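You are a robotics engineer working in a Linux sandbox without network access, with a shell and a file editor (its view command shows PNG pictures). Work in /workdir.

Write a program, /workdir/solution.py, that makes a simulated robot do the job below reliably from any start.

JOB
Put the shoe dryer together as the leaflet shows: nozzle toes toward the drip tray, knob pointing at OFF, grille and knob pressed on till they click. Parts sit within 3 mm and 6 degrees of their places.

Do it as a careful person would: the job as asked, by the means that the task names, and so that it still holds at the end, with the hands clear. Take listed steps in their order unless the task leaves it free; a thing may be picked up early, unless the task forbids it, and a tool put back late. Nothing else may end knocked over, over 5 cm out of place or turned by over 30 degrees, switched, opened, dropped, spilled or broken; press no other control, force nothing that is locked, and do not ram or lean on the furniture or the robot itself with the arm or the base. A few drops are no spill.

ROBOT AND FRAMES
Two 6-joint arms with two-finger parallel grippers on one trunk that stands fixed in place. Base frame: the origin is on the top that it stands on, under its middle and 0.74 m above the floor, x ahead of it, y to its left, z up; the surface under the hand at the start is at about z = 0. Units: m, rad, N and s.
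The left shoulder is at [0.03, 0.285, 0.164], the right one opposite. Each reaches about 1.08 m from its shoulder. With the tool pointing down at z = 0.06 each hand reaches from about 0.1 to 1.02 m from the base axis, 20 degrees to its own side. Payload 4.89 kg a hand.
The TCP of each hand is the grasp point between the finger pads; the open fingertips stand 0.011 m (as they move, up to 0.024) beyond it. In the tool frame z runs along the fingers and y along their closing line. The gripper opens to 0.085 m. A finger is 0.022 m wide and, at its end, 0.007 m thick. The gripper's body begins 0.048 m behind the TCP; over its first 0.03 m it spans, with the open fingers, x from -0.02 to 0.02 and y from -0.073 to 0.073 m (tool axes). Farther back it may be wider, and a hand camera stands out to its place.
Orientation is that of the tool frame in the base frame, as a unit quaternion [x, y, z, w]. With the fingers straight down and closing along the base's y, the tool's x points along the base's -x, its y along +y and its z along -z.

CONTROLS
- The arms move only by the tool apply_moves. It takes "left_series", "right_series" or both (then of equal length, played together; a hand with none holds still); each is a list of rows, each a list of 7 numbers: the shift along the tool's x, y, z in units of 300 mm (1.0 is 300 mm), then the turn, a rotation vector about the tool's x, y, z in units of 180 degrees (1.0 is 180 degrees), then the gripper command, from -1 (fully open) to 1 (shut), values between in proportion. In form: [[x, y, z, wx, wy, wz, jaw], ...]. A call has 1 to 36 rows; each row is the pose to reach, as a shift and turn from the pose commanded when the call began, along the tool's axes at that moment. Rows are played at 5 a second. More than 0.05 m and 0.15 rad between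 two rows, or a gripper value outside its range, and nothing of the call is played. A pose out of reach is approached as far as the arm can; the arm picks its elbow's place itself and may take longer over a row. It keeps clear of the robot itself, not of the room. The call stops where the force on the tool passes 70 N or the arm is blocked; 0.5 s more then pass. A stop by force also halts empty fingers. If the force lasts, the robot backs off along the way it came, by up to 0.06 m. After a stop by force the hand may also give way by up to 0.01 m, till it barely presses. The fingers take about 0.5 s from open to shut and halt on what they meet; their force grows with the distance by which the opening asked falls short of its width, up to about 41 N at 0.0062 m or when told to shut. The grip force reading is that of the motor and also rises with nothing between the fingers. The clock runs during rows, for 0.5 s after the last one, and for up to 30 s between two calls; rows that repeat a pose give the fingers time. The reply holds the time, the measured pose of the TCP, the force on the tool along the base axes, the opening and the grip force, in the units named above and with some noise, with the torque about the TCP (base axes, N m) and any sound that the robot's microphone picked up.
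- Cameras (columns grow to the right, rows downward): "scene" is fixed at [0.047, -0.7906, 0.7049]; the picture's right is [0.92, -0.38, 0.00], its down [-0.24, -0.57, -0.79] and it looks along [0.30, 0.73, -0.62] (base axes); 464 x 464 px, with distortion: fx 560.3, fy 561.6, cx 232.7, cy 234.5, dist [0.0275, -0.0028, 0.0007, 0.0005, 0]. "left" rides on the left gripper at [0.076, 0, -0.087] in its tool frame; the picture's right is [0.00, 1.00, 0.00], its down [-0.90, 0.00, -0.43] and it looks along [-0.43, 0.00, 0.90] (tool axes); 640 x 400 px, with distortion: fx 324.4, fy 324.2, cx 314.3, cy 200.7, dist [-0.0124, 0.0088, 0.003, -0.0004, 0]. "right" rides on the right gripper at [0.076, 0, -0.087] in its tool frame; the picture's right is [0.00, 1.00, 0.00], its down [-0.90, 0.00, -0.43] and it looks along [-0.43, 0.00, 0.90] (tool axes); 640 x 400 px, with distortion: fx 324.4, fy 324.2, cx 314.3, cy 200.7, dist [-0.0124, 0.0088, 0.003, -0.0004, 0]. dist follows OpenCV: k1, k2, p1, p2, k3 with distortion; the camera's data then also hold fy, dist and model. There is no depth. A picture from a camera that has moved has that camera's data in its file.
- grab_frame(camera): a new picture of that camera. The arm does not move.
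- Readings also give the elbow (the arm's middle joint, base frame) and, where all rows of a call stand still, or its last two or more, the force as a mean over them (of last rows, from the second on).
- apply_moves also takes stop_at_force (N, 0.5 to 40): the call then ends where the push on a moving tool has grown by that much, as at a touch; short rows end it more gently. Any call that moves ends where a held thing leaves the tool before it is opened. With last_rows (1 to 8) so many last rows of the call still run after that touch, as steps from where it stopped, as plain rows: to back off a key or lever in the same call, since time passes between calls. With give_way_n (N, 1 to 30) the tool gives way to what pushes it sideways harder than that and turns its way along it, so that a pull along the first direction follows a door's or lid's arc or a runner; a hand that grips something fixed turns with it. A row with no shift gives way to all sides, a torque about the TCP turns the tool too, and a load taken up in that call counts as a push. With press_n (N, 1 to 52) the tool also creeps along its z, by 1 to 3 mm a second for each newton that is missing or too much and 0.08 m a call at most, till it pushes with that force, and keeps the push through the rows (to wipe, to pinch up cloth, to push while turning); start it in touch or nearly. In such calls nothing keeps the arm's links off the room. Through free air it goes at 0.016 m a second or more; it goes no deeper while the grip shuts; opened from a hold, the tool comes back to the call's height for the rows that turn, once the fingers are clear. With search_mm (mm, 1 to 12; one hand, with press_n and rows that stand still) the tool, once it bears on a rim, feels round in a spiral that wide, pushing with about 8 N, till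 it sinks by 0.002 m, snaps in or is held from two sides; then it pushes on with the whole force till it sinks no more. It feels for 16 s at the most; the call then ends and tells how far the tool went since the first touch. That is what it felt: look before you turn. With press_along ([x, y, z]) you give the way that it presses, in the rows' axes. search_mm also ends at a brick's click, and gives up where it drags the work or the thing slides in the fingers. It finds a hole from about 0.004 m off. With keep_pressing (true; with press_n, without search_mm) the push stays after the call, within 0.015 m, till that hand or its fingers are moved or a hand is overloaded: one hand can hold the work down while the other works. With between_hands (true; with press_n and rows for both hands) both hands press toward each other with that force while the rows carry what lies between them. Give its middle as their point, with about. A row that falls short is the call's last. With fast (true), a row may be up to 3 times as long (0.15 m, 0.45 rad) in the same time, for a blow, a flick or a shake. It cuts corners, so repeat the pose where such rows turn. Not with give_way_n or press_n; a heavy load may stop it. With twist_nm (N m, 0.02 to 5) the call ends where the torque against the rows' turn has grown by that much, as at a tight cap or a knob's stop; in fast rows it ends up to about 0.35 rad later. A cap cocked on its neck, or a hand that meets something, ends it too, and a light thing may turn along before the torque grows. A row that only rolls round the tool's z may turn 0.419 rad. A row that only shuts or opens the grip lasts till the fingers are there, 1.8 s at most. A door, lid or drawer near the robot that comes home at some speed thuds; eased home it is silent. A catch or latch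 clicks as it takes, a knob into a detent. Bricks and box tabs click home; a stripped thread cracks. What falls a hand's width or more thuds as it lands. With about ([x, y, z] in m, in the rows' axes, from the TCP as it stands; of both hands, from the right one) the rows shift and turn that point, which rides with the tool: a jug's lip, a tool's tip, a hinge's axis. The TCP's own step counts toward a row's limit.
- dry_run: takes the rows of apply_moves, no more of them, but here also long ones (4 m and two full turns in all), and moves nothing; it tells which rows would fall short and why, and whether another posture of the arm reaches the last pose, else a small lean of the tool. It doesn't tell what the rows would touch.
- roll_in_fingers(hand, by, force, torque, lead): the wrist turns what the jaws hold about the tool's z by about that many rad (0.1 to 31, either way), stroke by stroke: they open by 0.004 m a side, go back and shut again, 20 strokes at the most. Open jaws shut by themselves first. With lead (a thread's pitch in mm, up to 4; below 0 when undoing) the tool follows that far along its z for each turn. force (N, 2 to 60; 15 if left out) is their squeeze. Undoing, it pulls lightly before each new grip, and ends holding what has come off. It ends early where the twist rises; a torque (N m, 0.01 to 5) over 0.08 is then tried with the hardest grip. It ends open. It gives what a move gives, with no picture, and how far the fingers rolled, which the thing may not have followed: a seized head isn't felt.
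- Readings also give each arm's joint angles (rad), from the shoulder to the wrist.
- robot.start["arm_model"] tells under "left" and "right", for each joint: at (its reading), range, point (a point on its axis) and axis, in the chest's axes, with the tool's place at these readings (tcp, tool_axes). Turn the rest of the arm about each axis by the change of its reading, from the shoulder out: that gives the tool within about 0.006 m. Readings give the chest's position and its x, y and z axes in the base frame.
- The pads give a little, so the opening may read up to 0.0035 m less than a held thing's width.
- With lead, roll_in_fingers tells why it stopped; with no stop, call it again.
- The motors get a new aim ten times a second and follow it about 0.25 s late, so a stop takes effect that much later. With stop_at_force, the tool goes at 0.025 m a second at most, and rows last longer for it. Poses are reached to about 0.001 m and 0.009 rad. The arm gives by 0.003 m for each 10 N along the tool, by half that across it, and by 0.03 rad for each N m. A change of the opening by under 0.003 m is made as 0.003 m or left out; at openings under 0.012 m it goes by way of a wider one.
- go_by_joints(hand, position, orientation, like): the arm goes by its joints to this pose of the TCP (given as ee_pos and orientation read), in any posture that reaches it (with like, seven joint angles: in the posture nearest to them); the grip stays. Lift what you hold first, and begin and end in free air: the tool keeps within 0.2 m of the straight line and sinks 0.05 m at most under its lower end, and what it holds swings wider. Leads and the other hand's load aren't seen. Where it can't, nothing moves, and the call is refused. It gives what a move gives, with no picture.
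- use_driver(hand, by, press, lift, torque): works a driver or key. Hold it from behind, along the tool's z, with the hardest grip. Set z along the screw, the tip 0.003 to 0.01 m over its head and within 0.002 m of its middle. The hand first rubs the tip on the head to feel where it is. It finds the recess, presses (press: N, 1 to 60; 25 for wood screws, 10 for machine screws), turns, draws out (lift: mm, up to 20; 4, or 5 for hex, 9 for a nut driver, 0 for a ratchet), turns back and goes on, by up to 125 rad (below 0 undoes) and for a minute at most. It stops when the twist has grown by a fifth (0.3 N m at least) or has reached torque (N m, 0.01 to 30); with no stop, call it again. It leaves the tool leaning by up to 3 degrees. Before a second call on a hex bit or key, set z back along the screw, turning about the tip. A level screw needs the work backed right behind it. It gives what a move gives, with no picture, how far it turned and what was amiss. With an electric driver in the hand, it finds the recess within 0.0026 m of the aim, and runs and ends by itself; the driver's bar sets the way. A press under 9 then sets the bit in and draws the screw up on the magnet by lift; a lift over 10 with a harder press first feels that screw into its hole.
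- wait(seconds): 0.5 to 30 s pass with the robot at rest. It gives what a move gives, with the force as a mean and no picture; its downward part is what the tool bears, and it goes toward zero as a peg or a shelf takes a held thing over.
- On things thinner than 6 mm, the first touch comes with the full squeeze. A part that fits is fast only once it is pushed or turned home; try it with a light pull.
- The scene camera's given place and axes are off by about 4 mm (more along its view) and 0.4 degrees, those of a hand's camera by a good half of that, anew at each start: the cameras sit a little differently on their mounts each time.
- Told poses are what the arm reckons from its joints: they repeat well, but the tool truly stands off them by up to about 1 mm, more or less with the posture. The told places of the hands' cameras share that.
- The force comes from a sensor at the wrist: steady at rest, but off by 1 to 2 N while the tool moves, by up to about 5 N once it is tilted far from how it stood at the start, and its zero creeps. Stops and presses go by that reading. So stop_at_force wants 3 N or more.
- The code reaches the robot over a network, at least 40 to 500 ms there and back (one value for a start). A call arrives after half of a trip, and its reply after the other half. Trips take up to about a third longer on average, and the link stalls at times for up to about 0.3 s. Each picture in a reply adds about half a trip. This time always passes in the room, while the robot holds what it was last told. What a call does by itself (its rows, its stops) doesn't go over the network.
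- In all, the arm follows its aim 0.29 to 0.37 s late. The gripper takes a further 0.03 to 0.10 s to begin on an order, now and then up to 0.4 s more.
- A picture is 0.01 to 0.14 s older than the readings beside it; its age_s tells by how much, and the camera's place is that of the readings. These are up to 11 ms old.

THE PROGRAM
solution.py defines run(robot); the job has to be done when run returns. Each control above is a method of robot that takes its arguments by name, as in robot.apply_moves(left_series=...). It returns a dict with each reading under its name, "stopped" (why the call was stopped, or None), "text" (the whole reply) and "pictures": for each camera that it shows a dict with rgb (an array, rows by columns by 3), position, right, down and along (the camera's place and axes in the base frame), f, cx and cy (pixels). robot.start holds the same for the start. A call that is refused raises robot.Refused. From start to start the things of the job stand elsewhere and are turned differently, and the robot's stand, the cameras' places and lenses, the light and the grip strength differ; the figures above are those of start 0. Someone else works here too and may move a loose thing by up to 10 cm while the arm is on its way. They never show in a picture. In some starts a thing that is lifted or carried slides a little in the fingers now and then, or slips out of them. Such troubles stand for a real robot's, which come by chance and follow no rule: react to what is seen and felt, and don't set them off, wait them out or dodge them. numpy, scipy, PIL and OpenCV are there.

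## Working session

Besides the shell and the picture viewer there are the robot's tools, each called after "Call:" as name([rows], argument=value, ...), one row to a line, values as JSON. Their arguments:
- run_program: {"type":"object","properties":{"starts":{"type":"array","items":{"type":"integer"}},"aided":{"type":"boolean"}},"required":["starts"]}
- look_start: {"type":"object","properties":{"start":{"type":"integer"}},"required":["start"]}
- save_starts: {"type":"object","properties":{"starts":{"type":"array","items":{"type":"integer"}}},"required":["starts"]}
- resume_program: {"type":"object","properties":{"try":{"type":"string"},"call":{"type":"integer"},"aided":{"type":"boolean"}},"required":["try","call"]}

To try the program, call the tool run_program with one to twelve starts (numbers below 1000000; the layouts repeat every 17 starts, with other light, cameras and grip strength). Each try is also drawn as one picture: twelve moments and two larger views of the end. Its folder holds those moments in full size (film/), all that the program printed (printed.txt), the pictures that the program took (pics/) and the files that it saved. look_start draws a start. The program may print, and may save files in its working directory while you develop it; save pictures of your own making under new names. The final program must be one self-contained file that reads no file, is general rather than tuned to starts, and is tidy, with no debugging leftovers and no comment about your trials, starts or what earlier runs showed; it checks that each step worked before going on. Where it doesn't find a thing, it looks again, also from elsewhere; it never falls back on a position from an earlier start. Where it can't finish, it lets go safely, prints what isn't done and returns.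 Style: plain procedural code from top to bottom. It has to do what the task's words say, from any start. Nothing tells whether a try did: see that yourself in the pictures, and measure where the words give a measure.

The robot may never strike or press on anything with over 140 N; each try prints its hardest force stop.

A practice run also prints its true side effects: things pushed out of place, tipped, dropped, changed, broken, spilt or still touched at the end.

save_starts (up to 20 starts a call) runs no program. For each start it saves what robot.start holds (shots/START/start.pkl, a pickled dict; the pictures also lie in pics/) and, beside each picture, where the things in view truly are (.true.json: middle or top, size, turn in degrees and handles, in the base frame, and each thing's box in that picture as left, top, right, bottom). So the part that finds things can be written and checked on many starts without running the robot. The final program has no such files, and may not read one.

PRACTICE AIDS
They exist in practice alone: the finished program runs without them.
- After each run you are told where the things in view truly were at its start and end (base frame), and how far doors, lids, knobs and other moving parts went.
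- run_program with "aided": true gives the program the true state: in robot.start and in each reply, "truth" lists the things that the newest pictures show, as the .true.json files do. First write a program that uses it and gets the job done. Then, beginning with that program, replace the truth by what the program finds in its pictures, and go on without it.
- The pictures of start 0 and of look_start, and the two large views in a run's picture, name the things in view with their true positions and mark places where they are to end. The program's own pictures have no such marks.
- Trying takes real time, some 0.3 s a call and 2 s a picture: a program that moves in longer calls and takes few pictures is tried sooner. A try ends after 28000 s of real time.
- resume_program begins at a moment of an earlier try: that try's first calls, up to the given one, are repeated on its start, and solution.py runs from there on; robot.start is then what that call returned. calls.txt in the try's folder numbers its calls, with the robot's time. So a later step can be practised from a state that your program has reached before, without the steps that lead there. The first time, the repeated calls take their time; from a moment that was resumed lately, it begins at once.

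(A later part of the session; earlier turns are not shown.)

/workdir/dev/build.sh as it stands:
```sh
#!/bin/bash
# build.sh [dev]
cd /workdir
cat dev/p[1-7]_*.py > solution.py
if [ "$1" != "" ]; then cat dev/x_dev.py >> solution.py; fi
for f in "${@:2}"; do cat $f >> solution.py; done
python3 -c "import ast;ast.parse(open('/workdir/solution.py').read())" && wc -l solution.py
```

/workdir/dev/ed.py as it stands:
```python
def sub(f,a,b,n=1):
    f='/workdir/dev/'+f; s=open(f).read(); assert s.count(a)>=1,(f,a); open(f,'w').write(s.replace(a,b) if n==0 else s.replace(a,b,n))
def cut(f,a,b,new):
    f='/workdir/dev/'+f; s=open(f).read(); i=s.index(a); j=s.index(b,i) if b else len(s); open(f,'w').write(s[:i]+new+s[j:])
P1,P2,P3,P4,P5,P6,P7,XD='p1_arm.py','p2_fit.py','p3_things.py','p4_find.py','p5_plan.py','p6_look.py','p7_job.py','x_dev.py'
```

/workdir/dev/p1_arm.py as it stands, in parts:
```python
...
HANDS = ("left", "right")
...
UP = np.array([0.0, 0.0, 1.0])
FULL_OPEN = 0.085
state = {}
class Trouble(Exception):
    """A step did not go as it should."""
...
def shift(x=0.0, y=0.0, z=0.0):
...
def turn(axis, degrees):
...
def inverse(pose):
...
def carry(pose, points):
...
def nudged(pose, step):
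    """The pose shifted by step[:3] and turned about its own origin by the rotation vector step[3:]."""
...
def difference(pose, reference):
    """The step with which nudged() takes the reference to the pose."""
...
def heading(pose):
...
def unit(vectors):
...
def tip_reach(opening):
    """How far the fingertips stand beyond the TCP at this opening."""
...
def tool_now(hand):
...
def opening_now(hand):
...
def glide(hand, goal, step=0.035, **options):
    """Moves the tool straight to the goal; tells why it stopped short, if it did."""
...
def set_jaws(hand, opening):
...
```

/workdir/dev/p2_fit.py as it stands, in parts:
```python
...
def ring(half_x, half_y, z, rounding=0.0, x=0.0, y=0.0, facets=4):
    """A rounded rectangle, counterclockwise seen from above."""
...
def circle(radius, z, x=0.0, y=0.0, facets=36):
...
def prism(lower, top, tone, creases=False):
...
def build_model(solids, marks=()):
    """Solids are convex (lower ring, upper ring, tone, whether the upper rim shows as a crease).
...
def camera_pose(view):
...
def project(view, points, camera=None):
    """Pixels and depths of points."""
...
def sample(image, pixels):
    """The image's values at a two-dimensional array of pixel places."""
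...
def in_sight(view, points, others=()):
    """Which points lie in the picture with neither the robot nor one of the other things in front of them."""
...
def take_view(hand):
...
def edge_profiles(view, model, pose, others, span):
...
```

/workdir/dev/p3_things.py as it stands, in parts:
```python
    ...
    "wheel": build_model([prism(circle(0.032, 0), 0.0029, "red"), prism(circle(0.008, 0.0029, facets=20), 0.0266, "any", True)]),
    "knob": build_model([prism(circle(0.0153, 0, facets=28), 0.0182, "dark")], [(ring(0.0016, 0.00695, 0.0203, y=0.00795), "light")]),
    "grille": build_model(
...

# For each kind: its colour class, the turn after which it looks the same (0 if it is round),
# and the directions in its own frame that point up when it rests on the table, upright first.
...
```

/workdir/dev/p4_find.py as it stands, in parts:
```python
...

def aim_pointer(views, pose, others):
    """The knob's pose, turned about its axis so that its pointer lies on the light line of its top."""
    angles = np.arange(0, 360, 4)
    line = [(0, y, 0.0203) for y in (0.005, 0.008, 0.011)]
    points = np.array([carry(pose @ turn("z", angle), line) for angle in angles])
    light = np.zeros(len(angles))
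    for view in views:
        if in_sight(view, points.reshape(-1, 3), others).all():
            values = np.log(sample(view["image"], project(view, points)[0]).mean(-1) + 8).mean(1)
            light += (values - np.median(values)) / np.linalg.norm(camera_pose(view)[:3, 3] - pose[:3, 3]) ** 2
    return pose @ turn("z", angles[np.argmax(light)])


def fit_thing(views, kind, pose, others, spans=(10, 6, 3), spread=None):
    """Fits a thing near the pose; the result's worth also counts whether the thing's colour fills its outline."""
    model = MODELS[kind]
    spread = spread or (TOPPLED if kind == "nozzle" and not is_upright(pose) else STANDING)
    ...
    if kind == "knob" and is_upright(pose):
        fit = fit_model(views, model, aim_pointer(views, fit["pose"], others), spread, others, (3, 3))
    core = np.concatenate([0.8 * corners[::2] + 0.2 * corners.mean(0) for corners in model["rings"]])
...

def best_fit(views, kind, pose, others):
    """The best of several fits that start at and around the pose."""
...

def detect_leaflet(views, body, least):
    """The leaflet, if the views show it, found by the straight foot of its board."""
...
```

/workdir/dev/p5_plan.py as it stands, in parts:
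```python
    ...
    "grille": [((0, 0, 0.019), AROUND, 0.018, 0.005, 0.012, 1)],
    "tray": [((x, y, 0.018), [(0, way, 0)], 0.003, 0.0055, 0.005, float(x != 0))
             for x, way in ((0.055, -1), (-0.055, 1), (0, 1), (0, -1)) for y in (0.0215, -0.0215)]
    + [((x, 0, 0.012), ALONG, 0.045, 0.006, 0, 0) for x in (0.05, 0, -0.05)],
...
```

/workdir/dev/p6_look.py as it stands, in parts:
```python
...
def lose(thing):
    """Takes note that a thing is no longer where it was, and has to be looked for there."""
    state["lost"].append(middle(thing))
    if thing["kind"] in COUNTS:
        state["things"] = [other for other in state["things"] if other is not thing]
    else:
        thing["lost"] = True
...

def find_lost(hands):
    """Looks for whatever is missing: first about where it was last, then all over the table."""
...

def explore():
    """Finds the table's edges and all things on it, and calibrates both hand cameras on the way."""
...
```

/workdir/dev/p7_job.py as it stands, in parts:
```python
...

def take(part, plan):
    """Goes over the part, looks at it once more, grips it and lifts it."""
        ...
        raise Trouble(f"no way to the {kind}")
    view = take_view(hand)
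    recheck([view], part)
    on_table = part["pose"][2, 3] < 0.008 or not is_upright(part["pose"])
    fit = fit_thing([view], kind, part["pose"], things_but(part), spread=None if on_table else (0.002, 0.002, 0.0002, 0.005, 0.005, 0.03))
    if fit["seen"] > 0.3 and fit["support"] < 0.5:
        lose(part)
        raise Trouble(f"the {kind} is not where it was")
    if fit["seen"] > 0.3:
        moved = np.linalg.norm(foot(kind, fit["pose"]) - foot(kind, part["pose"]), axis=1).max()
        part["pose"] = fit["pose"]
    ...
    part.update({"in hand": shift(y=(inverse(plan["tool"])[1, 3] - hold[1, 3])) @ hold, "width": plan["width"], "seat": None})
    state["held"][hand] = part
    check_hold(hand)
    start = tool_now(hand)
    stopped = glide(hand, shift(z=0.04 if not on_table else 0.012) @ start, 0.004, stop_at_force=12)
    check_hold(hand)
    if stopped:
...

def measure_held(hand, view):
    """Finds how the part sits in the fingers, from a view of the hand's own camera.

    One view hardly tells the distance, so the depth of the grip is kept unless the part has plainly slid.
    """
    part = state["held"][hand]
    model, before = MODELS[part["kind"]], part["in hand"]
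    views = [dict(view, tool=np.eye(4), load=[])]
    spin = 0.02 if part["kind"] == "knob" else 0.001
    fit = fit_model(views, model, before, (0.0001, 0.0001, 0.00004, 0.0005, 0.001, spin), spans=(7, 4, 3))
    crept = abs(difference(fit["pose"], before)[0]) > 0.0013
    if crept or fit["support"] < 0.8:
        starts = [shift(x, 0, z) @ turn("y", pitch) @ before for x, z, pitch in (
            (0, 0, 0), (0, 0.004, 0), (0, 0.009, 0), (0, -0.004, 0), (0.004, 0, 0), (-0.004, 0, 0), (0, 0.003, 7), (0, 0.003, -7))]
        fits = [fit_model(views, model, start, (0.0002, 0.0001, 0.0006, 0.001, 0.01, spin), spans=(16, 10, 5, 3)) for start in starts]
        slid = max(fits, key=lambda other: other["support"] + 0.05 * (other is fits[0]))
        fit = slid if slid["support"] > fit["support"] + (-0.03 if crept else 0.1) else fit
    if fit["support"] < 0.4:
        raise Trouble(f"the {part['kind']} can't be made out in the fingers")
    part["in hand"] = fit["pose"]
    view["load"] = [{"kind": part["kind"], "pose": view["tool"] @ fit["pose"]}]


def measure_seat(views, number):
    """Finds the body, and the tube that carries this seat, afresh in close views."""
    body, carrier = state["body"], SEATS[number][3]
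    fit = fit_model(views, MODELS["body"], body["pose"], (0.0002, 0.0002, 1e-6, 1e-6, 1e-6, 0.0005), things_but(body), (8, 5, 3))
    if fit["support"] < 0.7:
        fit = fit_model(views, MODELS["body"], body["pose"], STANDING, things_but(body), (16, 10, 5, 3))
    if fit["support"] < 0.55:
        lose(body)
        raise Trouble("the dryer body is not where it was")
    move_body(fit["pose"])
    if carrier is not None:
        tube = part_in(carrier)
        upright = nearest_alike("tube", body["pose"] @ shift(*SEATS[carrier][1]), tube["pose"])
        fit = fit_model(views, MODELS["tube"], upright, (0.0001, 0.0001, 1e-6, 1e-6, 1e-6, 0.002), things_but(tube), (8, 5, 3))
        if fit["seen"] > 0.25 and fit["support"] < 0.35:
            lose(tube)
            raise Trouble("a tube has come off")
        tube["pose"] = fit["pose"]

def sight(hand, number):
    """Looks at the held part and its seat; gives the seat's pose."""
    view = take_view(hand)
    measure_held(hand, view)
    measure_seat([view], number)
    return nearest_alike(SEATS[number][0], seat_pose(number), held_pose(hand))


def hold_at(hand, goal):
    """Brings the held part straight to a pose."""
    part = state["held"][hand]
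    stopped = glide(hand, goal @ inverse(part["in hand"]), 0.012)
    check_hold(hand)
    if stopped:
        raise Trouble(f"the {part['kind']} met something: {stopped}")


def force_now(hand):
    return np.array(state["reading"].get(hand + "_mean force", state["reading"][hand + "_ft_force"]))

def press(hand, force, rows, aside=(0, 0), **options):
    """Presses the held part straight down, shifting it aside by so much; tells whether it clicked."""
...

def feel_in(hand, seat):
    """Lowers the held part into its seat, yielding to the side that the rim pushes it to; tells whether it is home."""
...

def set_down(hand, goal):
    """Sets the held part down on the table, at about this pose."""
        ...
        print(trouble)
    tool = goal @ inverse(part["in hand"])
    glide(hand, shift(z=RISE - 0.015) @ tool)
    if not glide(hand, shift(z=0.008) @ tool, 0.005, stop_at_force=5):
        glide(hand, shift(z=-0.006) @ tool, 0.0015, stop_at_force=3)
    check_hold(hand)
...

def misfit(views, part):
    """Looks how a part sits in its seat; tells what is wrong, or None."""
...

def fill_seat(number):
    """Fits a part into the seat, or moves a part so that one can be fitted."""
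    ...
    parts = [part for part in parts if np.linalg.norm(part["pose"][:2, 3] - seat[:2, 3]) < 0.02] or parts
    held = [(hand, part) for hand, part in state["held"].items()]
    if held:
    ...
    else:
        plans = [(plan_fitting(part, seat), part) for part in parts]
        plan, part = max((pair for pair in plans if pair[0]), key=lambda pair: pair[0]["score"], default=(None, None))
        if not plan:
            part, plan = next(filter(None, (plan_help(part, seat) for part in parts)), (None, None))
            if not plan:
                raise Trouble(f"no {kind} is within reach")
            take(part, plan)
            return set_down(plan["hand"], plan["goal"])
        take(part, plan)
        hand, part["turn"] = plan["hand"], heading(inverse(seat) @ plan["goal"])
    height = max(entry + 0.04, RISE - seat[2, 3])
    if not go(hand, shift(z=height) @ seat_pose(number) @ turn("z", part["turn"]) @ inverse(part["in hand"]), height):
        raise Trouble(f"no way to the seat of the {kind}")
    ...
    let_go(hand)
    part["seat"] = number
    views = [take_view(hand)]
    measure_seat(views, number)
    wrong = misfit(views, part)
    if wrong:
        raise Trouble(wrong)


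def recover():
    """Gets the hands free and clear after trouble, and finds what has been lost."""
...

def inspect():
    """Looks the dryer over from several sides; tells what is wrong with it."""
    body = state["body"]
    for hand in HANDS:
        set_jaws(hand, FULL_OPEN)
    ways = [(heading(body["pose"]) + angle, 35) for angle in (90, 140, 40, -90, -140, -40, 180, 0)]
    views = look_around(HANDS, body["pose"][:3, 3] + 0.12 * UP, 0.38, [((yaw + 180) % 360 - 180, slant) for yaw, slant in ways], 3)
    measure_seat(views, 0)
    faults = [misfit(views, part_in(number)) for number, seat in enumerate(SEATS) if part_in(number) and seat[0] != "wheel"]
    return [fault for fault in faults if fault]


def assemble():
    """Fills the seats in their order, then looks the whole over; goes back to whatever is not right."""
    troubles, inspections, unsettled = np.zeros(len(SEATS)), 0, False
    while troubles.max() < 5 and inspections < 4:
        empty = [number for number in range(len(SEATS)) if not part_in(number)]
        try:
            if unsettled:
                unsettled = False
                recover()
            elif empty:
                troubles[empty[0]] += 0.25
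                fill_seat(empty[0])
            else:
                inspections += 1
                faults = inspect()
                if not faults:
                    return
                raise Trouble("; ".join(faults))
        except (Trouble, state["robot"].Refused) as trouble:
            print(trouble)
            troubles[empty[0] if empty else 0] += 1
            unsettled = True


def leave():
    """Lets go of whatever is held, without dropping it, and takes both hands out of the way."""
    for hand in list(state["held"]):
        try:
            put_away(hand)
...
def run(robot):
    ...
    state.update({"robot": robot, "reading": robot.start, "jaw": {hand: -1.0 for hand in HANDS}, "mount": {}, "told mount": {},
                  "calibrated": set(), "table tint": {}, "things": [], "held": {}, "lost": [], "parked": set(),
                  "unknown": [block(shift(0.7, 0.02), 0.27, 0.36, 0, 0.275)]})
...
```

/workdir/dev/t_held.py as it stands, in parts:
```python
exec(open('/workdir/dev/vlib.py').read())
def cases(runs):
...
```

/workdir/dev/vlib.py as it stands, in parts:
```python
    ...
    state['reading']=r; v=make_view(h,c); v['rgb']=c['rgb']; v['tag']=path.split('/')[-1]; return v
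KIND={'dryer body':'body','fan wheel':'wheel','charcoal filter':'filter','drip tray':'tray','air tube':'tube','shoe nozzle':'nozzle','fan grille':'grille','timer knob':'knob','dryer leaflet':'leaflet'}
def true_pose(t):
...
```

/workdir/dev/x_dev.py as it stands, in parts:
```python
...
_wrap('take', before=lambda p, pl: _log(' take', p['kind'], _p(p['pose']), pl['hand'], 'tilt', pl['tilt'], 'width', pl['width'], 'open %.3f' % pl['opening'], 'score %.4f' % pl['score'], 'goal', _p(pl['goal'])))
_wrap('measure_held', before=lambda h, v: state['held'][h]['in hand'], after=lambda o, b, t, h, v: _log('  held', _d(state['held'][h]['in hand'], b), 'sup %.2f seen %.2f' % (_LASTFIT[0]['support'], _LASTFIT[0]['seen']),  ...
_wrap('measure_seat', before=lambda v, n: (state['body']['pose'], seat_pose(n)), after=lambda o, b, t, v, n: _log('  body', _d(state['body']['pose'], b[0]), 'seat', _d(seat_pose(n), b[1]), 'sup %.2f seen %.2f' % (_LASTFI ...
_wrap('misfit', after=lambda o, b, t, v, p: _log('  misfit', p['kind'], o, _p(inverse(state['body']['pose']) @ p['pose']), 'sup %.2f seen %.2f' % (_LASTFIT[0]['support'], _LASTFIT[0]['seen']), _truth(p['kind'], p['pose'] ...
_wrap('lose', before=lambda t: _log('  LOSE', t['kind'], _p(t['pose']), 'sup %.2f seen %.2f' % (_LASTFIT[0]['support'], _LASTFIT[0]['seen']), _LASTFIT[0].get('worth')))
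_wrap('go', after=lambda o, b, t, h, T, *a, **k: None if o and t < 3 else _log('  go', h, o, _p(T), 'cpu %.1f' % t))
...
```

```bash
cd /workdir; export OMP_NUM_THREADS=1 OPENBLAS_NUM_THREADS=1; python3 - <<'EOF'
exec(open('dev/ed.py').read())
sub(P3,'[(ring(0.0016, 0.00695, 0.0203, y=0.00795), "light")]','[(ring(0.0016, 0.007, 0.0197, y=0.008), "light")]')
sub(P3,'''# For each kind: its colour''','''POINTER = build_model([prism(ring(0.0016, 0.007, 0.0196, y=0.008), 0.0197, "light")])

# For each kind: its colour''')
cut(P4,'def aim_pointer','def fit_thing','''def aim_pointer(views, pose, others):
    """The knob's pose, turned about its axis so that its pointer lies along the light line on its top."""
    angles = np.arange(0, 360, 4)
    line = [(0, y, 0.0197) for y in (0.005, 0.008, 0.011)]
    points = np.array([carry(pose @ turn("z", angle), line) for angle in angles])
    light = np.zeros(len(angles))
    for view in views:
        if in_sight(view, points.reshape(-1, 3), others).all():
            values = np.log(sample(view["image"], project(view, points)[0]).mean(-1) + 8).mean(1)
            light += (values - np.median(values)) / np.linalg.norm(camera_pose(view)[:3, 3] - pose[:3, 3]) ** 2
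    pose = pose @ turn("z", angles[np.argmax(light)])
    fit = fit_model(views, POINTER, pose, (0.001, 0.001, 1e-6, 1e-6, 1e-6, 0.2), others, (5, 3, 3))
    return pose @ turn("z", heading(inverse(pose) @ fit["pose"]) * (fit["support"] > 0.7))


''')
sub(P4,'fit = fit_model(views, model, aim_pointer(views, fit["pose"], others), spread, others, (3, 3))','fit = fit_model(views, model, aim_pointer(views, fit["pose"], others), (*spread[:5], 1e-6), others, (3, 3))')
sub(P5,'''[((x, y, 0.018), [(0, way, 0)], 0.003, 0.0055, 0.005, float(x != 0))
             for x, way in ((0.055, -1), (-0.055, 1), (0, 1), (0, -1)) for y in (0.0215, -0.0215)]''','''[((x, y, 0.018), [(0, way, 0)], 0.003, 0.0055, 0.005, float(x != 0))
             for x, way in ((0.05, -1), (-0.05, 1), (0, 1), (0, -1)) for y in (0.021, -0.021)]''')

sub(P7,'''    state["held"][hand] = part
    check_hold(hand)
    start = tool_now(hand)
''','''    state["held"][hand] = part
    check_hold(hand)
    note_grip(hand)
    start = tool_now(hand)
''')
sub(P7,'def take(part, plan):','''def note_grip(hand):
    """Measures where the part sits in the fingers while it still stands, and keeps that view to compare with."""
    part = state["held"][hand]
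    view = dict(take_view(hand), tool=np.eye(4), load=[])
    fit = fit_model([view], MODELS[part["kind"]], part["in hand"], (0.0001, 0.0001, 1e-6, 0.0005, 1e-6, 0.001))
    if fit["seen"] > 0.25 and fit["support"] < 0.3:
        set_jaws(hand, min(part["width"] + 0.012, FULL_OPEN))
        check_hold(hand)
    part["in hand"] = aim_pointer([view], fit["pose"], ()) if part["kind"] == "knob" and is_upright(part["pose"]) else fit["pose"]
    part["as gripped"] = part["in hand"], view


def take(part, plan):''')
cut(P7,'def measure_held','def sight','''def measure_held(hand, view):
    """Finds whether the part has slid or swung between the pads, by comparing its edges with those at the grip."""
    part = state["held"][hand]
    gripped, first_view = part["as gripped"]
    first, now = (edge_profiles(dict(first_view, image=one["image"]), MODELS[part["kind"]], gripped, (), span)
                  for one, span in ((first_view, 3), (view, 45)))
    rows = np.arange(len(first["merit"]))
    best = np.argmax((first["merit"] + 0.5 * first["sharp"]) / (1 + (first["offsets"] / 2) ** 2), 1)
    pad = shift(z=tip_reach(part["width"]) - 0.004)
    stir = first["slope"] @ np.array([[0, 0, 0.001, 0, 0, 0], difference(pad @ turn("y", 1) @ inverse(pad) @ gripped, gripped)]).T
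    weights = np.minimum(np.linalg.norm(stir, axis=1) / 1.5, 1) ** 2 * (first["sharp"][rows, best] > 0.5)
    offsets = np.arange(-45, 45.1, 0.25)
    shown = np.array([(np.minimum(sharp / 0.5, 1)[:, None] * np.exp(-((places[:, None] - offsets) / 0.85) ** 2)).max(0)
                      for places, sharp in zip(now["offsets"], now["sharp"])])

    def agreement(pose):
        moved = ((project(first_view, carry(pose, first["local"]))[0] - first["pixels"]) * first["normal"]).sum(1)
        return shown[rows, np.searchsorted(offsets[:-1], moved + first["offsets"][rows, best] - 0.125)] @ weights / weights.sum()

    slips = [(slide, swing, shift(z=slide) @ pad @ turn("y", swing) @ inverse(pad) @ gripped)
             for slide in np.arange(-0.003, 0.015, 0.00025) for swing in np.arange(-12, 12.1, 0.5)]
    score, swing, pose = max(((agreement(pose) - 0.012 * abs(swing) + 30 * min(slide, 0), swing, pose)
                              for slide, swing, pose in slips), key=lambda slip: slip[0])
    if agreement(part["in hand"]) < 0.65 * score:
        part["in hand"] = pose
        if abs(swing) > 5:
            raise Trouble(f"the {part['kind']} has swung in the fingers")
    if score < 0.3:
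        raise Trouble(f"the {part['kind']} can't be made out in the fingers")
    view["load"] = [{"kind": part["kind"], "pose": view["tool"] @ part["in hand"]}]


def measure_body(views):
    """Finds the body afresh in close views."""
    body = state["body"]
    fit = fit_model(views, MODELS["body"], body["pose"], (0.0002, 0.0002, 1e-6, 1e-6, 1e-6, 0.0005), things_but(body), (8, 5, 3))
    if fit["support"] < 0.7:
        fit = fit_model(views, MODELS["body"], body["pose"], STANDING, things_but(body), (16, 10, 5, 3))
    if fit["support"] < 0.55:
        lose(body)
        raise Trouble("the dryer body is not where it was")
    move_body(fit["pose"])


def fit_seated(views, part):
    """Fits a part where it belongs in its seat, but for the play that it has there."""
    seat = nearest_alike(part["kind"], state["body"]["pose"] @ shift(*SEATS[part["seat"]][1]), part["pose"])
    return fit_model(views, MODELS[part["kind"]], seat, (0.0001, 0.0001, 1e-6, 1e-6, 1e-6, 0.002), things_but(part), (7, 4, 3))


''')
cut(P7,'def sight','def hold_at','''def sight(hand, number):
    """Looks at the held part, the body and the tube that carries the seat; gives the seat's pose."""
    kind, _, _, carrier = SEATS[number]
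    view = take_view(hand)
    measure_held(hand, view)
    measure_body([view])
    if carrier is not None:
        fit = fit_seated([view], part_in(carrier))
        if fit["seen"] > 0.25 and fit["support"] < 0.3:
            state["doubt"] = True
            raise Trouble(f"the tube under the {kind} can't be made out")
        part_in(carrier)["pose"] = fit["pose"]
    return nearest_alike(kind, seat_pose(number), held_pose(hand))


''')
cut(P7,'def force_now','def press','''def wrench_now(hand):
    reading = state["reading"]
    return np.r_[reading.get(hand + "_mean force", reading[hand + "_ft_force"]), reading[hand + "_ft_torque"]]


''')
cut(P7,'def feel_in','def set_down','''def feel_in(hand, seat, entry):
    """Lowers the held part into its seat, yielding to the side that the rim pushes it to; tells whether it is home."""
    kind = state["held"][hand]["kind"]
    hanging, load, slack = wrench_now(hand), np.zeros(6), 0.0035 if kind in CLICKING else 0.0025

    def heights():
        return foot(kind, held_pose(hand))[:, 2] - seat[2, 3]

    for last_resort in [False] * 5 + [True, False]:
        aside = 0.0008 * unit(load[:2]) * (np.linalg.norm(load[:2]) > 1.0)
        if kind == "tray" and np.ptp(heights()) > 0.006:
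            aside = 0.0012 * seat[:2, 0] * np.sign(seat[:3, 0] @ (held_pose(hand)[:3, 2] - UP))
        searching = last_resort and heights().min() > entry - 0.005
        if load[2] < 2:
            glide(hand, shift(z=-heights().mean() - 0.002) @ tool_now(hand), 0.002, stop_at_force=3.5)
        elif not aside.any() and not searching:
            continue
        clicked = press(hand, 10, 4, search_mm=4) if searching else press(hand, 6, 4, aside)
        load = wrench_now(hand) - hanging
        if kind == "tray":
            measure_held(hand, take_view(hand))
        if clicked or heights().mean() < slack and np.ptp(heights()) < 0.006:
            return clicked or kind not in CLICKING or press(hand, 26, 10) or press(hand, 36, 8)
    return False


def insert(hand, number):
    """Lines the held part up over its seat by sight, and brings it home by feel."""
    kind, _, entry, _ = SEATS[number]
    seat = sight(hand, number)
    for _ in range(3):
        hold_at(hand, shift(z=entry + 0.014) @ seat)
        seat = sight(hand, number)
        for above in (0.008, 0.003):
            hold_at(hand, shift(z=entry + above) @ seat)
        if feel_in(hand, seat, entry):
            return
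        glide(hand, shift(z=seat[2, 3] + entry + 0.025 - held_pose(hand)[2, 3]) @ tool_now(hand), 0.003, stop_at_force=10)
        check_hold(hand)
        seat = sight(hand, number)
    raise Trouble(f"the {kind} does not go in")


''')
sub(P7,'''    view = take_view(hand)
    try:
        measure_held(hand, view)
    except Trouble as trouble:
        print(trouble)
    tool = goal @ inverse(part["in hand"])
    glide(hand, shift(z=RISE - 0.015) @ tool)
    if not glide(hand, shift(z=0.008) @ tool, 0.005, stop_at_force=5):
''','''    tool = goal @ inverse(part["in hand"])
    glide(hand, shift(z=RISE - 0.015) @ tool)
    if not glide(hand, shift(z=0.012) @ tool, 0.005, stop_at_force=5):
''')
EOF
cat > dev/t2.py <<'EOF'
exec(open('/workdir/dev/t_held.py').read().split("if __name__")[0])
for run,i,c,first in cases(['012_start5']+[f'013_start{k}' for k in (0,5,6,8,12)]):
    if run=='012_start5' and not first and i not in(21,22,24,28,32,36,37,39,43,50,63,64,67,78,82,83,87,90,96,105,106,107,122,124,130,207,212,216,218): continue
    v=rview(c); h=c['hand']; part=state['held'][h]; kind=part['kind']
    if first:
        ref=dict(v,tool=np.eye(4),load=[]); H=fit_model([ref],MODELS[kind],part['in hand'],(0.0001,0.0001,1e-6,0.0005,1e-6,.001))['pose']; continue
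    t=truez(v,part); P=v['tool']@H; t0=time.time(); part['in hand']=H; part['as gripped']=H,ref; e=''
    try: measure_held(h,v)
    except Trouble as x: e=x
    d=difference(part['in hand'],H)
    if e or d.any(): print(run[4:],i,kind,'true %.1f'%((P[2,3]-t['foot_top_z'][0])*1000) if t else '',t and t['tilt'],np.round(d[:3]*1000,1),np.round(np.degrees(d[4]),1),e)
print(time.time()-t0)
EOF
python3 dev/t2.py | grep -v "\[ *-\?0\. *-\?0\. *-\?0\. *\] -\?0.0 $"
```

```text
start5 64 knob true 4.1 2 [0.  0.  3.5] 0.0 
start5 105 tray true -0.5 1 [ 0.   0.  -1.3] 0.0 
start5 106 tray true 1.2 3 [-0.7  0.   1.6] -2.5 
start5 107 tray true 1.5 2 [-0.6  0.   2.4] -2.0 
start5 122 tray true -8.4 0 [ 1.6  0.  -8.6] 7.5 the tray has swung in the fingers
start5 124 tray true 2.8 5 [ 1.6  0.  -8.4] 7.0 the tray has swung in the fingers
start5 130 tray true -12.1 0 [  2.1  -0.  -13.9] 11.0 the tray has swung in the fingers
start5 212 tray true 1.2 2 [ 0.9  0.  -4.1] 3.5 
start5 218 tray true -8.9 0 [  2.    0.  -10.3] 9.0 the tray has swung in the fingers
start6 27 wheel true 4.4 0 [0.  0.  3.8] 0.0 
start8 22 filter true 6.2 12 [ 3.9 -0.  -0.4] 5.0 
start8 23 filter true 6.7 12 [ 3.9 -0.  -0.4] 5.0 
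0.4417588710784912
```

```bash
cd /workdir; export OMP_NUM_THREADS=1 OPENBLAS_NUM_THREADS=1; python3 - <<'EOF'
exec(open('dev/ed.py').read())
sub(P7,'if abs(swing) > 5:','if abs(swing) > (6 if part["kind"] == "tray" else 3.5):')
cut(P7,'def misfit','def fill_seat','''def is_seen_home(views, part):
    """Whether the views show the part in its seat; the wheel is known by its colour down in the well."""
    if part["kind"] != "wheel":
        fit = fit_seated(views, part)
        return fit["seen"] > 0.25 and fit["support"] > 0.5
    seat = seat_pose(part["seat"])
    steep = [view for view in views if unit(camera_pose(view)[:3, 3] - seat[:3, 3])[2] > 0.9]
    colours, count = colours_at(steep, carry(seat, circle(0.016, 0.01)))
    return colours[:, COLOURS.index("red")] @ count > 0.4 * max(count.sum(), 8)


def misfit(views, part):
    """Looks whether a part is in its seat, part way in or on its rim; tells what is wrong, or None."""
    kind, place, entry, _ = SEATS[part["seat"]]
    seat = nearest_alike(kind, state["body"]["pose"] @ shift(*place), part["pose"])
    lifts = [shift(z=height) for height in np.linspace(0, entry, int(entry / 0.006) + 2)]
    if kind == "tray":
        lifts += [shift(z=entry / 2) @ turn("y", pitch) for pitch in (2.4, -2.4)]
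    fits = [fit_thing(views, kind, seat @ lift, things_but(part), (7, 4, 3), (0.0003, 0.0003, 0.0002, 0.002, 0.002, 0.01)) for lift in lifts]
    fit = max(fits, key=lambda one: one["support"] + 0.08 * (one is fits[0]))
    if fit["seen"] < 0.15:
        return None
    if fit["support"] < 0.45:
        lose(part)
        return f"the {kind} is not in its place"
    error = difference(fit["pose"], seat)
    high = (foot(kind, fit["pose"])[:, 2] - seat[2, 3]).max()
    if np.linalg.norm(error[:2]) > 0.003 or high > 0.003 or np.linalg.norm(error[3:]) > 0.09:
        part.update(pose=fit["pose"], seat=None)
        return f"the {kind} does not sit right"
    return None


def find_in_seat(views):
    """Looks whether a missing part has fallen into the seat that is next in turn, or onto it."""
    number = next((number for number in range(len(SEATS)) if not part_in(number)), None)
    if number is None or SEATS[number][0] not in missing():
        return
    kind = SEATS[number][0]
    part = {"kind": kind, "pose": seat_pose(number), "seat": number, "worth": 1}
    if kind == "wheel":
        there = is_seen_home(views, part)
    else:
        misfit(views, part)
        there = fit_thing(views, kind, part["pose"], things_but(), (4, 3), (0.0003,) * 3 + (0.002,) * 3)["worth"] > 0.6
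    if there:
        state["things"].append(dict(part, seat=None) if kind in CLICKING else part)


''')
sub(P7,'''    part["seat"] = number
    views = [take_view(hand)]
    measure_seat(views, number)
    wrong = misfit(views, part)
    if wrong:
        raise Trouble(wrong)
''','''    part.update(seat=number, pose=nearest_alike(kind, seat_pose(number), part["pose"]))
    views = [take_view(hand)]
    measure_body(views)
    if not is_seen_home(views, part):
        state["doubt"] = True
        if kind == "wheel":
            lose(part)
        raise Trouble(f"the {kind} is not seen in its seat")
''')
cut(P7,'def recover','def leave','''def inspect():
    """Looks the dryer over from several sides; raises Trouble if a part is not as it should be."""
    body = state["body"]
    for hand in HANDS:
        set_jaws(hand, FULL_OPEN)
    top = max(middle(thing)[2] for thing in state["things"] if thing is body or thing.get("seat") is not None)
    ways = [((heading(body["pose"]) + angle + 180) % 360 - 180, 35) for angle in (90, 140, 40, -90, -140, -40, 180, 0)]
    views = look_around(HANDS, body["pose"][:3, 3] + top / 2 * UP, 0.3 + top / 3, ways, 3)
    measure_body(views)
    state["doubt"] = False
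    faults = [misfit(views, part_in(number)) for number, seat in enumerate(SEATS) if part_in(number) and seat[0] != "wheel"]
    if any(faults):
        raise Trouble("; ".join(filter(None, faults)))


def find_lost(hands):
    """Looks for whatever is missing: first about where it was last, then all over the table."""
    views = []
    spots = [np.r_[spot[:2], 0.03] for spot in state["lost"][-2:]]
    rounds = [lambda spot=spot: look_around(hands, spot, 0.38, ((0, 0), (90, 20), (-90, 20), (180, 20), (0, 25)), 3) for spot in spots]
    for more, least in [(more, 0.65) for more in rounds] + [(lambda: survey(SURVEYS[0]), 0.6), (lambda: survey(SURVEYS[1]), 0.52)]:
        if missing():
            views += more()
            recheck(views)
            find_large(views, least)
            find_in_seat(views)
            find_parts(views, least)


def recover():
    """Gets the hands free and clear after trouble, finds what has been lost and settles doubts about the dryer."""
    for hand in HANDS:
        try:
            check_hold(hand)
        except Trouble as trouble:
            print(trouble)
        if hand not in state["held"] and state["jaw"][hand] > 0.99:
            set_jaws(hand, opening_now(hand) + 0.012)
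        rise_clear(hand)
    if missing():
        hands = sorted(HANDS, key=lambda hand: (hand in state["held"], hand in state["parked"]))
        for hand in HANDS:
            if hand not in state["held"]:
                set_jaws(hand, FULL_OPEN)
        find_lost(hands)
    state["lost"] = []
    for hand in list(state["held"]):
        put_away(hand)
    if state["doubt"]:
        inspect()


def assemble():
    """Fills the seats in their order, then looks the whole over; goes back to whatever is not right."""
    troubles, unsettled = np.zeros(len(SEATS) + 1), False
    while troubles.max() < 6:
        number = next((number for number in range(len(SEATS)) if not part_in(number)), len(SEATS))
        try:
            if unsettled:
                unsettled = False
                recover()
            elif number < len(SEATS):
                troubles[number] += 0.25
                fill_seat(number)
            else:
                return inspect()
        except (Trouble, state["robot"].Refused) as trouble:
            print(trouble)
            troubles[number] += 1
            unsettled = True


''')
cut(P6,'def find_lost','def explore','')
sub(P6,'''    state["lost"].append(middle(thing))
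''','''    state["lost"].append(middle(thing))
    if thing["pose"][2, 3] > 0.03 and np.linalg.norm(middle(thing)[:2] - state["body"]["pose"][:2, 3]) < 0.25:
        state["doubt"] = True
''')
sub(P7,'"lost": [], "parked": set(),','"lost": [], "doubt": False, "parked": set(),')
cut(P7,'''    held = [(hand, part) for hand, part in state["held"].items()]''','''    height = max(entry''','''    plans = [(plan_fitting(part, seat), part) for part in parts]
    plan, part = max((pair for pair in plans if pair[0]), key=lambda pair: pair[0]["score"], default=(None, None))
    if not plan:
        part, plan = next(filter(None, (plan_help(part, seat) for part in parts)), (None, None))
        if not plan:
            raise Trouble(f"no {kind} is within reach")
        take(part, plan)
        return set_down(plan["hand"], plan["goal"])
    take(part, plan)
    hand = plan["hand"]
''')
sub(P7,'seat_pose(number) @ turn("z", part["turn"]) @ inverse(part["in hand"])','seat_pose(number) @ inverse(seat) @ plan["goal"] @ inverse(part["in hand"])')
cut(XD,"_wrap('measure_held'","_wrap('lose'","""_wrap('note_grip', before=lambda h: state['held'][h]['in hand'], after=lambda o, b, t, h: _log('  grip', _d(state['held'][h]['in hand'], b), 'sup %.2f seen %.2f' % (_LASTFIT[0]['support'], _LASTFIT[0]['seen']), _p(held_pose(h)), _truth(state['held'][h]['kind'], held_pose(h))))
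_wrap('measure_held', before=lambda h, v: state['held'][h]['in hand'], after=lambda o, b, t, h, v: _log('  held', _d(state['held'][h]['in hand'], b) if (state['held'][h]['in hand'] != b).any() else 'same', _p(held_pose(h)), _truth(state['held'][h]['kind'], held_pose(h))))
_wrap('measure_body', before=lambda v: state['body']['pose'], after=lambda o, b, t, v: _log('  body', _d(state['body']['pose'], b), 'sup %.2f seen %.2f' % (_LASTFIT[0]['support'], _LASTFIT[0]['seen']), _p(state['body']['pose']), _truth('body', state['body']['pose'])))
_wrap('fit_seated', after=lambda o, b, t, v, p: _log('  seated', p['kind'], _p(inverse(state['body']['pose']) @ o['pose']), 'sup %.2f seen %.2f' % (o['support'], o['seen']), _p(o['pose']), _truth(p['kind'], p['pose'])))
_wrap('misfit', after=lambda o, b, t, v, p: _log('  misfit', p['kind'], o, _p(inverse(state['body']['pose']) @ p['pose']), _truth(p['kind'], p['pose'])))
""")
EOF
cat > dev/t2.py <<'EOF'
exec(open('/workdir/dev/vlib.py').read())
R=recs('013_start11'); V=[rview(c) for c in R[:31]]
for v in V: v['load']=[]
t=[t for c in R for t in c['truth'] or [] if t['name']=='charcoal filter'][0]; P=true_pose(t); print(t['centre'],t['yaw'])
ims=[]
for i,v in enumerate(V):
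    f=edge_profiles(v,MODELS['filter'],P,things_but(),3)
    if f: print(i,v['hand'],v['tag'],np.round(camera_pose(v)[:3,3],2),len(f['pixels']),f['all']); ims.append(overlay(v,'filter',P,size=250,others=things_but()))
sheet(ims,4)
part={'kind':'filter','pose':P}; state['things'].append(part)
print(plan_fitting(part,seat_pose(0)))
h=plan_help(part,seat_pose(0)); print(h and (h[0]['kind'],h[1]['hand'],h[1]['tilt'],h[1]['width']))
EOF
python3 dev/t2.py
```

```text
[0.059, 0.257, 0.027] -1.0
2 left explore/survey/look [0.24 0.04 0.42] 95 95
3 left explore/survey/look [0.26 0.16 0.4 ] 106 106
4 left explore/survey/look [0.32 0.27 0.44] 91 91
7 right explore/survey/look [ 0.24 -0.04  0.42] 77 88
13 left explore/look_around/look [ 0.36 -0.07  0.3 ] 20 89
17 right explore/look_around/look [ 0.36 -0.07  0.3 ] 22 89
20 left explore/survey/look [0.36 0.2  0.4 ] 11 96
27 right explore/survey/look [0.3 0.1 0.4] 47 98
28 right explore/survey/look [0.14 0.14 0.4 ] 42 116
None
('filter', 'right', -15, 0.014)
```

View /workdir/pics/a.png

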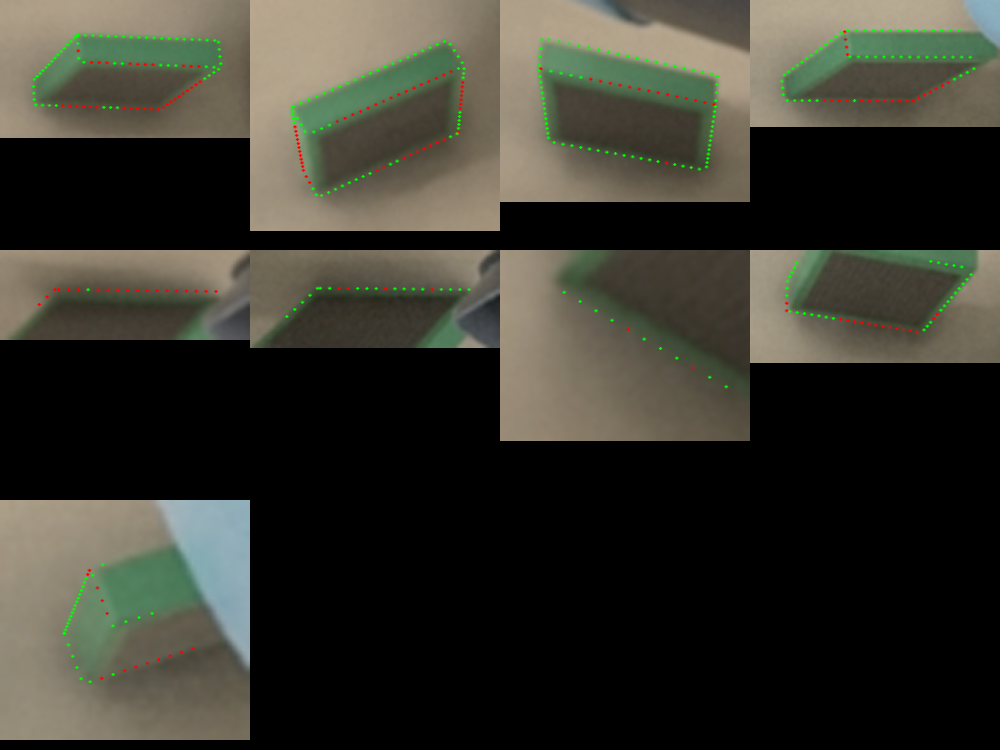

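```bash
cd /workdir; export OMP_NUM_THREADS=1 OPENBLAS_NUM_THREADS=1; python3 - <<'EOF'
exec(open('dev/ed.py').read())
cut(P4,'def best_fit','def detect_leaflet','''def best_fit(views, kind, pose, others, thorough):
    """The best of several fits that start at and around the pose."""
    best = fit_thing(views, kind, pose, others)
    if thorough or 0.2 < best["worth"] < 0.7:
        steps = (0, -0.014, 0.014) if thorough else (0,)
        yaws = ((0, -0.45, 0.45, -0.9, 0.9) if thorough else (0, -0.45, 0.45)) if KINDS[kind][1] or not is_upright(pose) else (0,)
        starts = [nudged(pose, np.array([x, y, 0, 0, 0, yaw])) for x in steps for y in steps for yaw in yaws]
        best = max([best] + [fit_thing(views, kind, start, others, (16, 10, 6, 3)) for start in starts], key=lambda fit: fit["worth"])
    if 0.2 < best["worth"] < 0.85:
        starts = [shift(x, y) @ best["pose"] for x, y in ((0.006, 0), (-0.006, 0), (0, 0.006), (0, -0.006))]
        best = max([best] + [fit_thing(views, kind, start, others, (6, 4, 3)) for start in starts], key=lambda fit: fit["worth"])
    return {"kind": kind, "pose": best["pose"], "worth": best["worth"]}


def detect(views, votes, kind, wanted, known, least):
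    """Up to the wanted number of things of a kind, besides the known things.

    Upright ones are tried first, then toppled ones, then the best hints once more and thoroughly.
    """
    found, fits, ups = [], [], KINDS[kind][2]
    hints = {up: likely_poses(votes, kind, up) for up in ups[:1]}
    for tried, most, enough, thorough in ((ups[:1], 5 + 3 * wanted, max(least, 0.8), False),
                                          (ups[1:], 1 + 3 * wanted + 2 * len(ups), least, False), (ups, 1 + wanted, least, True)):
        hints.update({up: likely_poses(votes, kind, up) for up in tried if up not in hints})
        for _, pose in sorted((hint for up in tried for hint in hints[up]), key=lambda hint: -hint[0]):
            if most and len(found) < wanted and not overlaps({"kind": kind, "pose": pose}, known + found):
                most -= 1
                fits.append(best_fit(views, kind, pose, known + found, thorough))
                if fits[-1]["worth"] > 0.88 and not overlaps(fits[-1], known + found):
                    found.append(fits[-1])
        for fit in sorted(fits, key=lambda fit: -fit["worth"]):
            if len(found) < wanted and fit["worth"] > enough and not overlaps(fit, known + found):
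                found.append(fit)
        if len(found) == wanted:
            break
    return found


''')
EOF
cat > dev/t2.py <<'EOF'
exec(open('/workdir/dev/vlib.py').read())
R=recs('013_start11'); 
for n in (19,31):
    V=[rview(c) for c in R[:n]]; rview(R[30])
    t0=time.time(); votes=colour_votes(V,things_but())
    for f in detect(V,votes,'filter',1,things_but(),.55): print(f['worth'],f['pose'][:3,3],heading(f['pose']))
    print(time.time()-t0)
EOF
python3 dev/t2.py; cat dev/run_find.sh; dev/run_find.sh 2>&1 | tail -40 | cut -c1-200
```

```text
0.6666666666666666 [5.93413179e-02 2.57273144e-01 9.06643247e-10] -0.9763000444805536
3.5198473930358887
0.6868884540117417 [5.92283387e-02 2.57443353e-01 2.98408310e-09] -0.7719043918948194
4.457779884338379
export OMP_NUM_THREADS=1 OPENBLAS_NUM_THREADS=1
(python3 dev/t_find.py 007_start0 007_start9 007_start13 008_start1 008_start2 008_start3 008_start4 008_start5 > /tmp/a.txt &  python3 dev/t_find.py 008_start6 008_start7 008_start8 008_start10 008_start11 008_start12 008_start16 > /tmp/b.txt; wait); cat /tmp/a.txt /tmp/b.txt
bash: line 175: dev/run_find.sh: Permission denied
```

```bash
cd /workdir
dev/build.sh dev; python3 -m pyflakes solution.py 2>/dev/null | head
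```

```text
1965 solution.py
```

Call:
run_program(starts=[5,11,6,8], aided=true)

```text
start 5: the program did not end by itself; ended at 635 s after 316 calls; force stops 0; side effects: none; picture: runs/014_start5/film.png
truly, at the start (base frame, m): dryer body middle [0.303, 0.053, 0.04], turned -90.0 degrees; fan wheel middle [0.354, -0.205, 0.014], turned -9.0 degrees; charcoal filter middle [0.455, 0.4, 0.027], turned 106.0 degrees; drip tray middle [0.24, 0.384, 0.011], turned -75.0 degrees; air tube middle [0.453, -0.016, 0.048], turned 141.0 degrees; air tube middle [0.109, 0.17, 0.048], turned 151.0 degrees; air tube middle [0.409, 0.268, 0.048], turned -180.0 degrees; air tube middle [0.441, 0.058, 0.048], turned -5.0 degrees; shoe nozzle middle [0.443, -0.191, 0.049], turned -7.0 degrees; shoe nozzle middle [0.504, -0.33, 0.049], turned -167.0 degrees; fan grille middle [0.199, -0.208, 0.012], turned -49.0 degrees; timer knob middle [0.362, -0.329, 0.01], turned -56.0 degrees; dryer leaflet middle [0.617, 0.053, 0.133], turned -90.0 degrees
truly, at the end (base frame, m): dryer body middle [0.303, 0.053, 0.04], turned -90.0 degrees; fan wheel middle [0.333, 0.053, 0.036], turned 18.0 degrees; charcoal filter middle [0.333, 0.122, 0.049], turned 90.0 degrees; drip tray middle [0.244, 0.053, 0.025], turned -90.0 degrees; air tube middle [0.333, -0.067, 0.183], turned 90.0 degrees; air tube middle [0.333, -0.067, 0.108], turned 90.0 degrees; air tube middle [0.333, 0.173, 0.108], turned -90.0 degrees; air tube middle [0.333, 0.173, 0.183], turned -90.0 degrees; shoe nozzle middle [0.319, 0.173, 0.259], turned -90.0 degrees; shoe nozzle middle [0.319, -0.067, 0.259], turned -90.0 degrees; fan grille middle [0.333, 0.053, 0.066], turned -16.0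 degrees; timer knob middle [0.323, -0.017, 0.07], turned -91.0 degrees; dryer leaflet middle [0.617, 0.053, 0.133], turned -90.0 degrees
[163] the wheel is not in the fingers
[635] The shoe dryer is put together.

start 11: the program ran to its end; ended at 607 s after 299 calls; force stops 0; side effects: none; picture: runs/014_start11/film.png
truly, at the start (base frame, m): dryer body middle [0.282, -0.067, 0.04], turned 90.0 degrees; fan wheel middle [0.165, -0.506, 0.014], turned -42.0 degrees; charcoal filter middle [0.059, 0.257, 0.027], turned -1.0 degrees; drip tray middle [0.233, 0.263, 0.011], turned -90.0 degrees; air tube middle [0.442, 0.341, 0.048], turned 157.0 degrees; air tube middle [0.137, 0.12, 0.048], turned -57.0 degrees; air tube middle [0.442, -0.014, 0.048], turned -5.0 degrees; air tube middle [0.382, 0.249, 0.048], turned -35.0 degrees; shoe nozzle middle [0.368, -0.284, 0.049], turned -66.0 degrees; shoe nozzle middle [0.489, -0.332, 0.049], turned -172.0 degrees; fan grille middle [0.18, -0.355, 0.012], turned -11.0 degrees; timer knob middle [0.277, -0.382, 0.01], turned 30.0 degrees; dryer leaflet middle [0.616, -0.036, 0.133], turned -91.0 degrees
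truly, at the end (base frame, m): dryer body middle [0.282, -0.066, 0.04], turned 90.0 degrees; charcoal filter middle [0.252, -0.137, 0.049], turned -90.0 degrees; drip tray middle [0.233, 0.263, 0.011], turned -90.0 degrees; air tube middle [0.137, 0.12, 0.048], turned -57.0 degrees; air tube middle [0.442, -0.014, 0.048], turned -5.0 degrees; shoe nozzle middle [0.367, -0.28, 0.049], turned -71.0 degrees; shoe nozzle middle [0.489, -0.332, 0.049], turned -172.0 degrees; fan grille middle [0.18, -0.355, 0.012], turned -11.0 degrees
[268] the knob is not in the fingers
[404] the grille is not in the fingers
[448] the grille is not in the fingers
[493] the grille is not in the fingers
[538] the grille is not in the fingers
[583] the grille is not in the fingers
[606] Not done: grille, tray, tube, tube, tube, tube, nozzle, nozzle
pecks {'filter': 1, 'wheel': 1, 'knob': 1} views 76 calls 299 real 737 cpu 36

start 6: the program ran to its end; ended at 613 s after 317 calls; force stops 0; side effects: none; picture: runs/014_start6/film.png
truly, at the start (base frame, m): dryer body middle [0.33, -0.056, 0.04], turned -4.0 degrees; fan wheel middle [0.037, -0.28, 0.014], turned -104.0 degrees; charcoal filter middle [0.32, 0.311, 0.027], turned 63.0 degrees; drip tray middle [0.128, 0.217, 0.011], turned -143.0 degrees; air tube middle [0.477, 0.091, 0.048], turned 177.0 degrees; air tube middle [0.381, 0.236, 0.048], turned -144.0 degrees; air tube middle [0.288, 0.223, 0.048], turned -11.0 degrees; air tube middle [0.412, 0.382, 0.048], turned 125.0 degrees; shoe nozzle middle [0.246, -0.219, 0.049], turned 73.0 degrees; shoe nozzle middle [0.4, -0.291, 0.049], turned 129.0 degrees; fan grille middle [0.219, -0.349, 0.012], turned -102.0 degrees; timer knob middle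 [0.345, -0.465, 0.01], turned 106.0 degrees; dryer leaflet middle [0.617, -0.047, 0.133], turned -90.0 degrees
truly, at the end (base frame, m): dryer body middle [0.33, -0.056, 0.04], turned -4.0 degrees; fan wheel middle [0.332, -0.026, 0.036], turned -170.0 degrees; charcoal filter middle [0.262, -0.021, 0.049], turned -4.0 degrees; drip tray middle [0.326, -0.115, 0.025], turned 176.0 degrees; air tube middle [0.452, -0.035, 0.108], turned 176.0 degrees; air tube middle [0.212, -0.017, 0.108], turned 176.0 degrees; air tube middle [0.452, -0.035, 0.183], turned -4.0 degrees; air tube middle [0.212, -0.017, 0.183], turned 176.0 degrees; shoe nozzle middle [0.451, -0.049, 0.259], turned -3.0 degrees; shoe nozzle middle [0.211, -0.032, 0.259], turned -5.0 degrees; fan grille middle [0.332, -0.026, 0.066], turned -85.0 degrees; timer knob middle [0.401, -0.041, 0.07], turned -4.0 degrees
[612] The shoe dryer is put together.
pecks {'filter': 1, 'wheel': 1, 'knob': 1, 'grille': 1, 'tray': 1, 'tube': 5, 'nozzle': 2} views 80 calls 317 real 885 cpu 46

start 8: the program did not end by itself; ended at 512 s after 276 calls; force stops 0; side effects: none; picture: runs/014_start8/film.png
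truly, at the start (base frame, m): dryer body middle [0.269, -0.003, 0.04], turned 166.0 degrees; fan wheel middle [0.222, -0.198, 0.014], turned 166.0 degrees; charcoal filter middle [0.356, 0.337, 0.027], turned -26.0 degrees; drip tray middle [0.266, 0.36, 0.011], turned -97.0 degrees; air tube middle [0.359, 0.249, 0.048], turned 41.0 degrees; air tube middle [0.369, 0.417, 0.048], turned -73.0 degrees; air tube middle [0.134, 0.233, 0.048], turned 86.0 degrees; air tube middle [0.425, 0.199, 0.048], turned -5.0 degrees; shoe nozzle middle [0.369, -0.193, 0.049], turned 96.0 degrees; shoe nozzle middle [0.387, -0.299, 0.049], turned -108.0 degrees; fan grille middle [0.109, -0.277, 0.012], turned 148.0 degrees; timer knob middle [0.454, -0.377, 0.01], turned 114.0 degrees; dryer leaflet middle [0.599, -0.016, 0.133], turned -90.0 degrees
truly, at the end (base frame, m): dryer body middle [0.269, -0.003, 0.04], turned 166.0 degrees; fan wheel middle [0.262, -0.032, 0.036], turned -174.0 degrees; charcoal filter middle [0.33, -0.049, 0.049], turned 166.0 degrees; drip tray middle [0.283, 0.055, 0.025], turned 166.0 degrees; air tube middle [0.379, -0.061, 0.108], turned -14.0 degrees; air tube middle [0.146, -0.004, 0.108], turned 166.0 degrees; air tube middle [0.379, -0.061, 0.183], turned 166.0 degrees; air tube middle [0.146, -0.004, 0.183], turned -14.0 degrees; shoe nozzle middle [0.3, 0.19, 0.049], turned 151.0 degrees; shoe nozzle middle [0.387, -0.299, 0.049], turned -108.0 degrees; fan grille middle [0.262, -0.032, 0.066], turned -166.0 degrees; timer knob middle [0.196, -0.006, 0.07], turned 167.0 degrees; dryer leaflet middle [0.599, -0.016, 0.133], turned -90.0 degrees
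[492] the tube under the nozzle can't be made out
```

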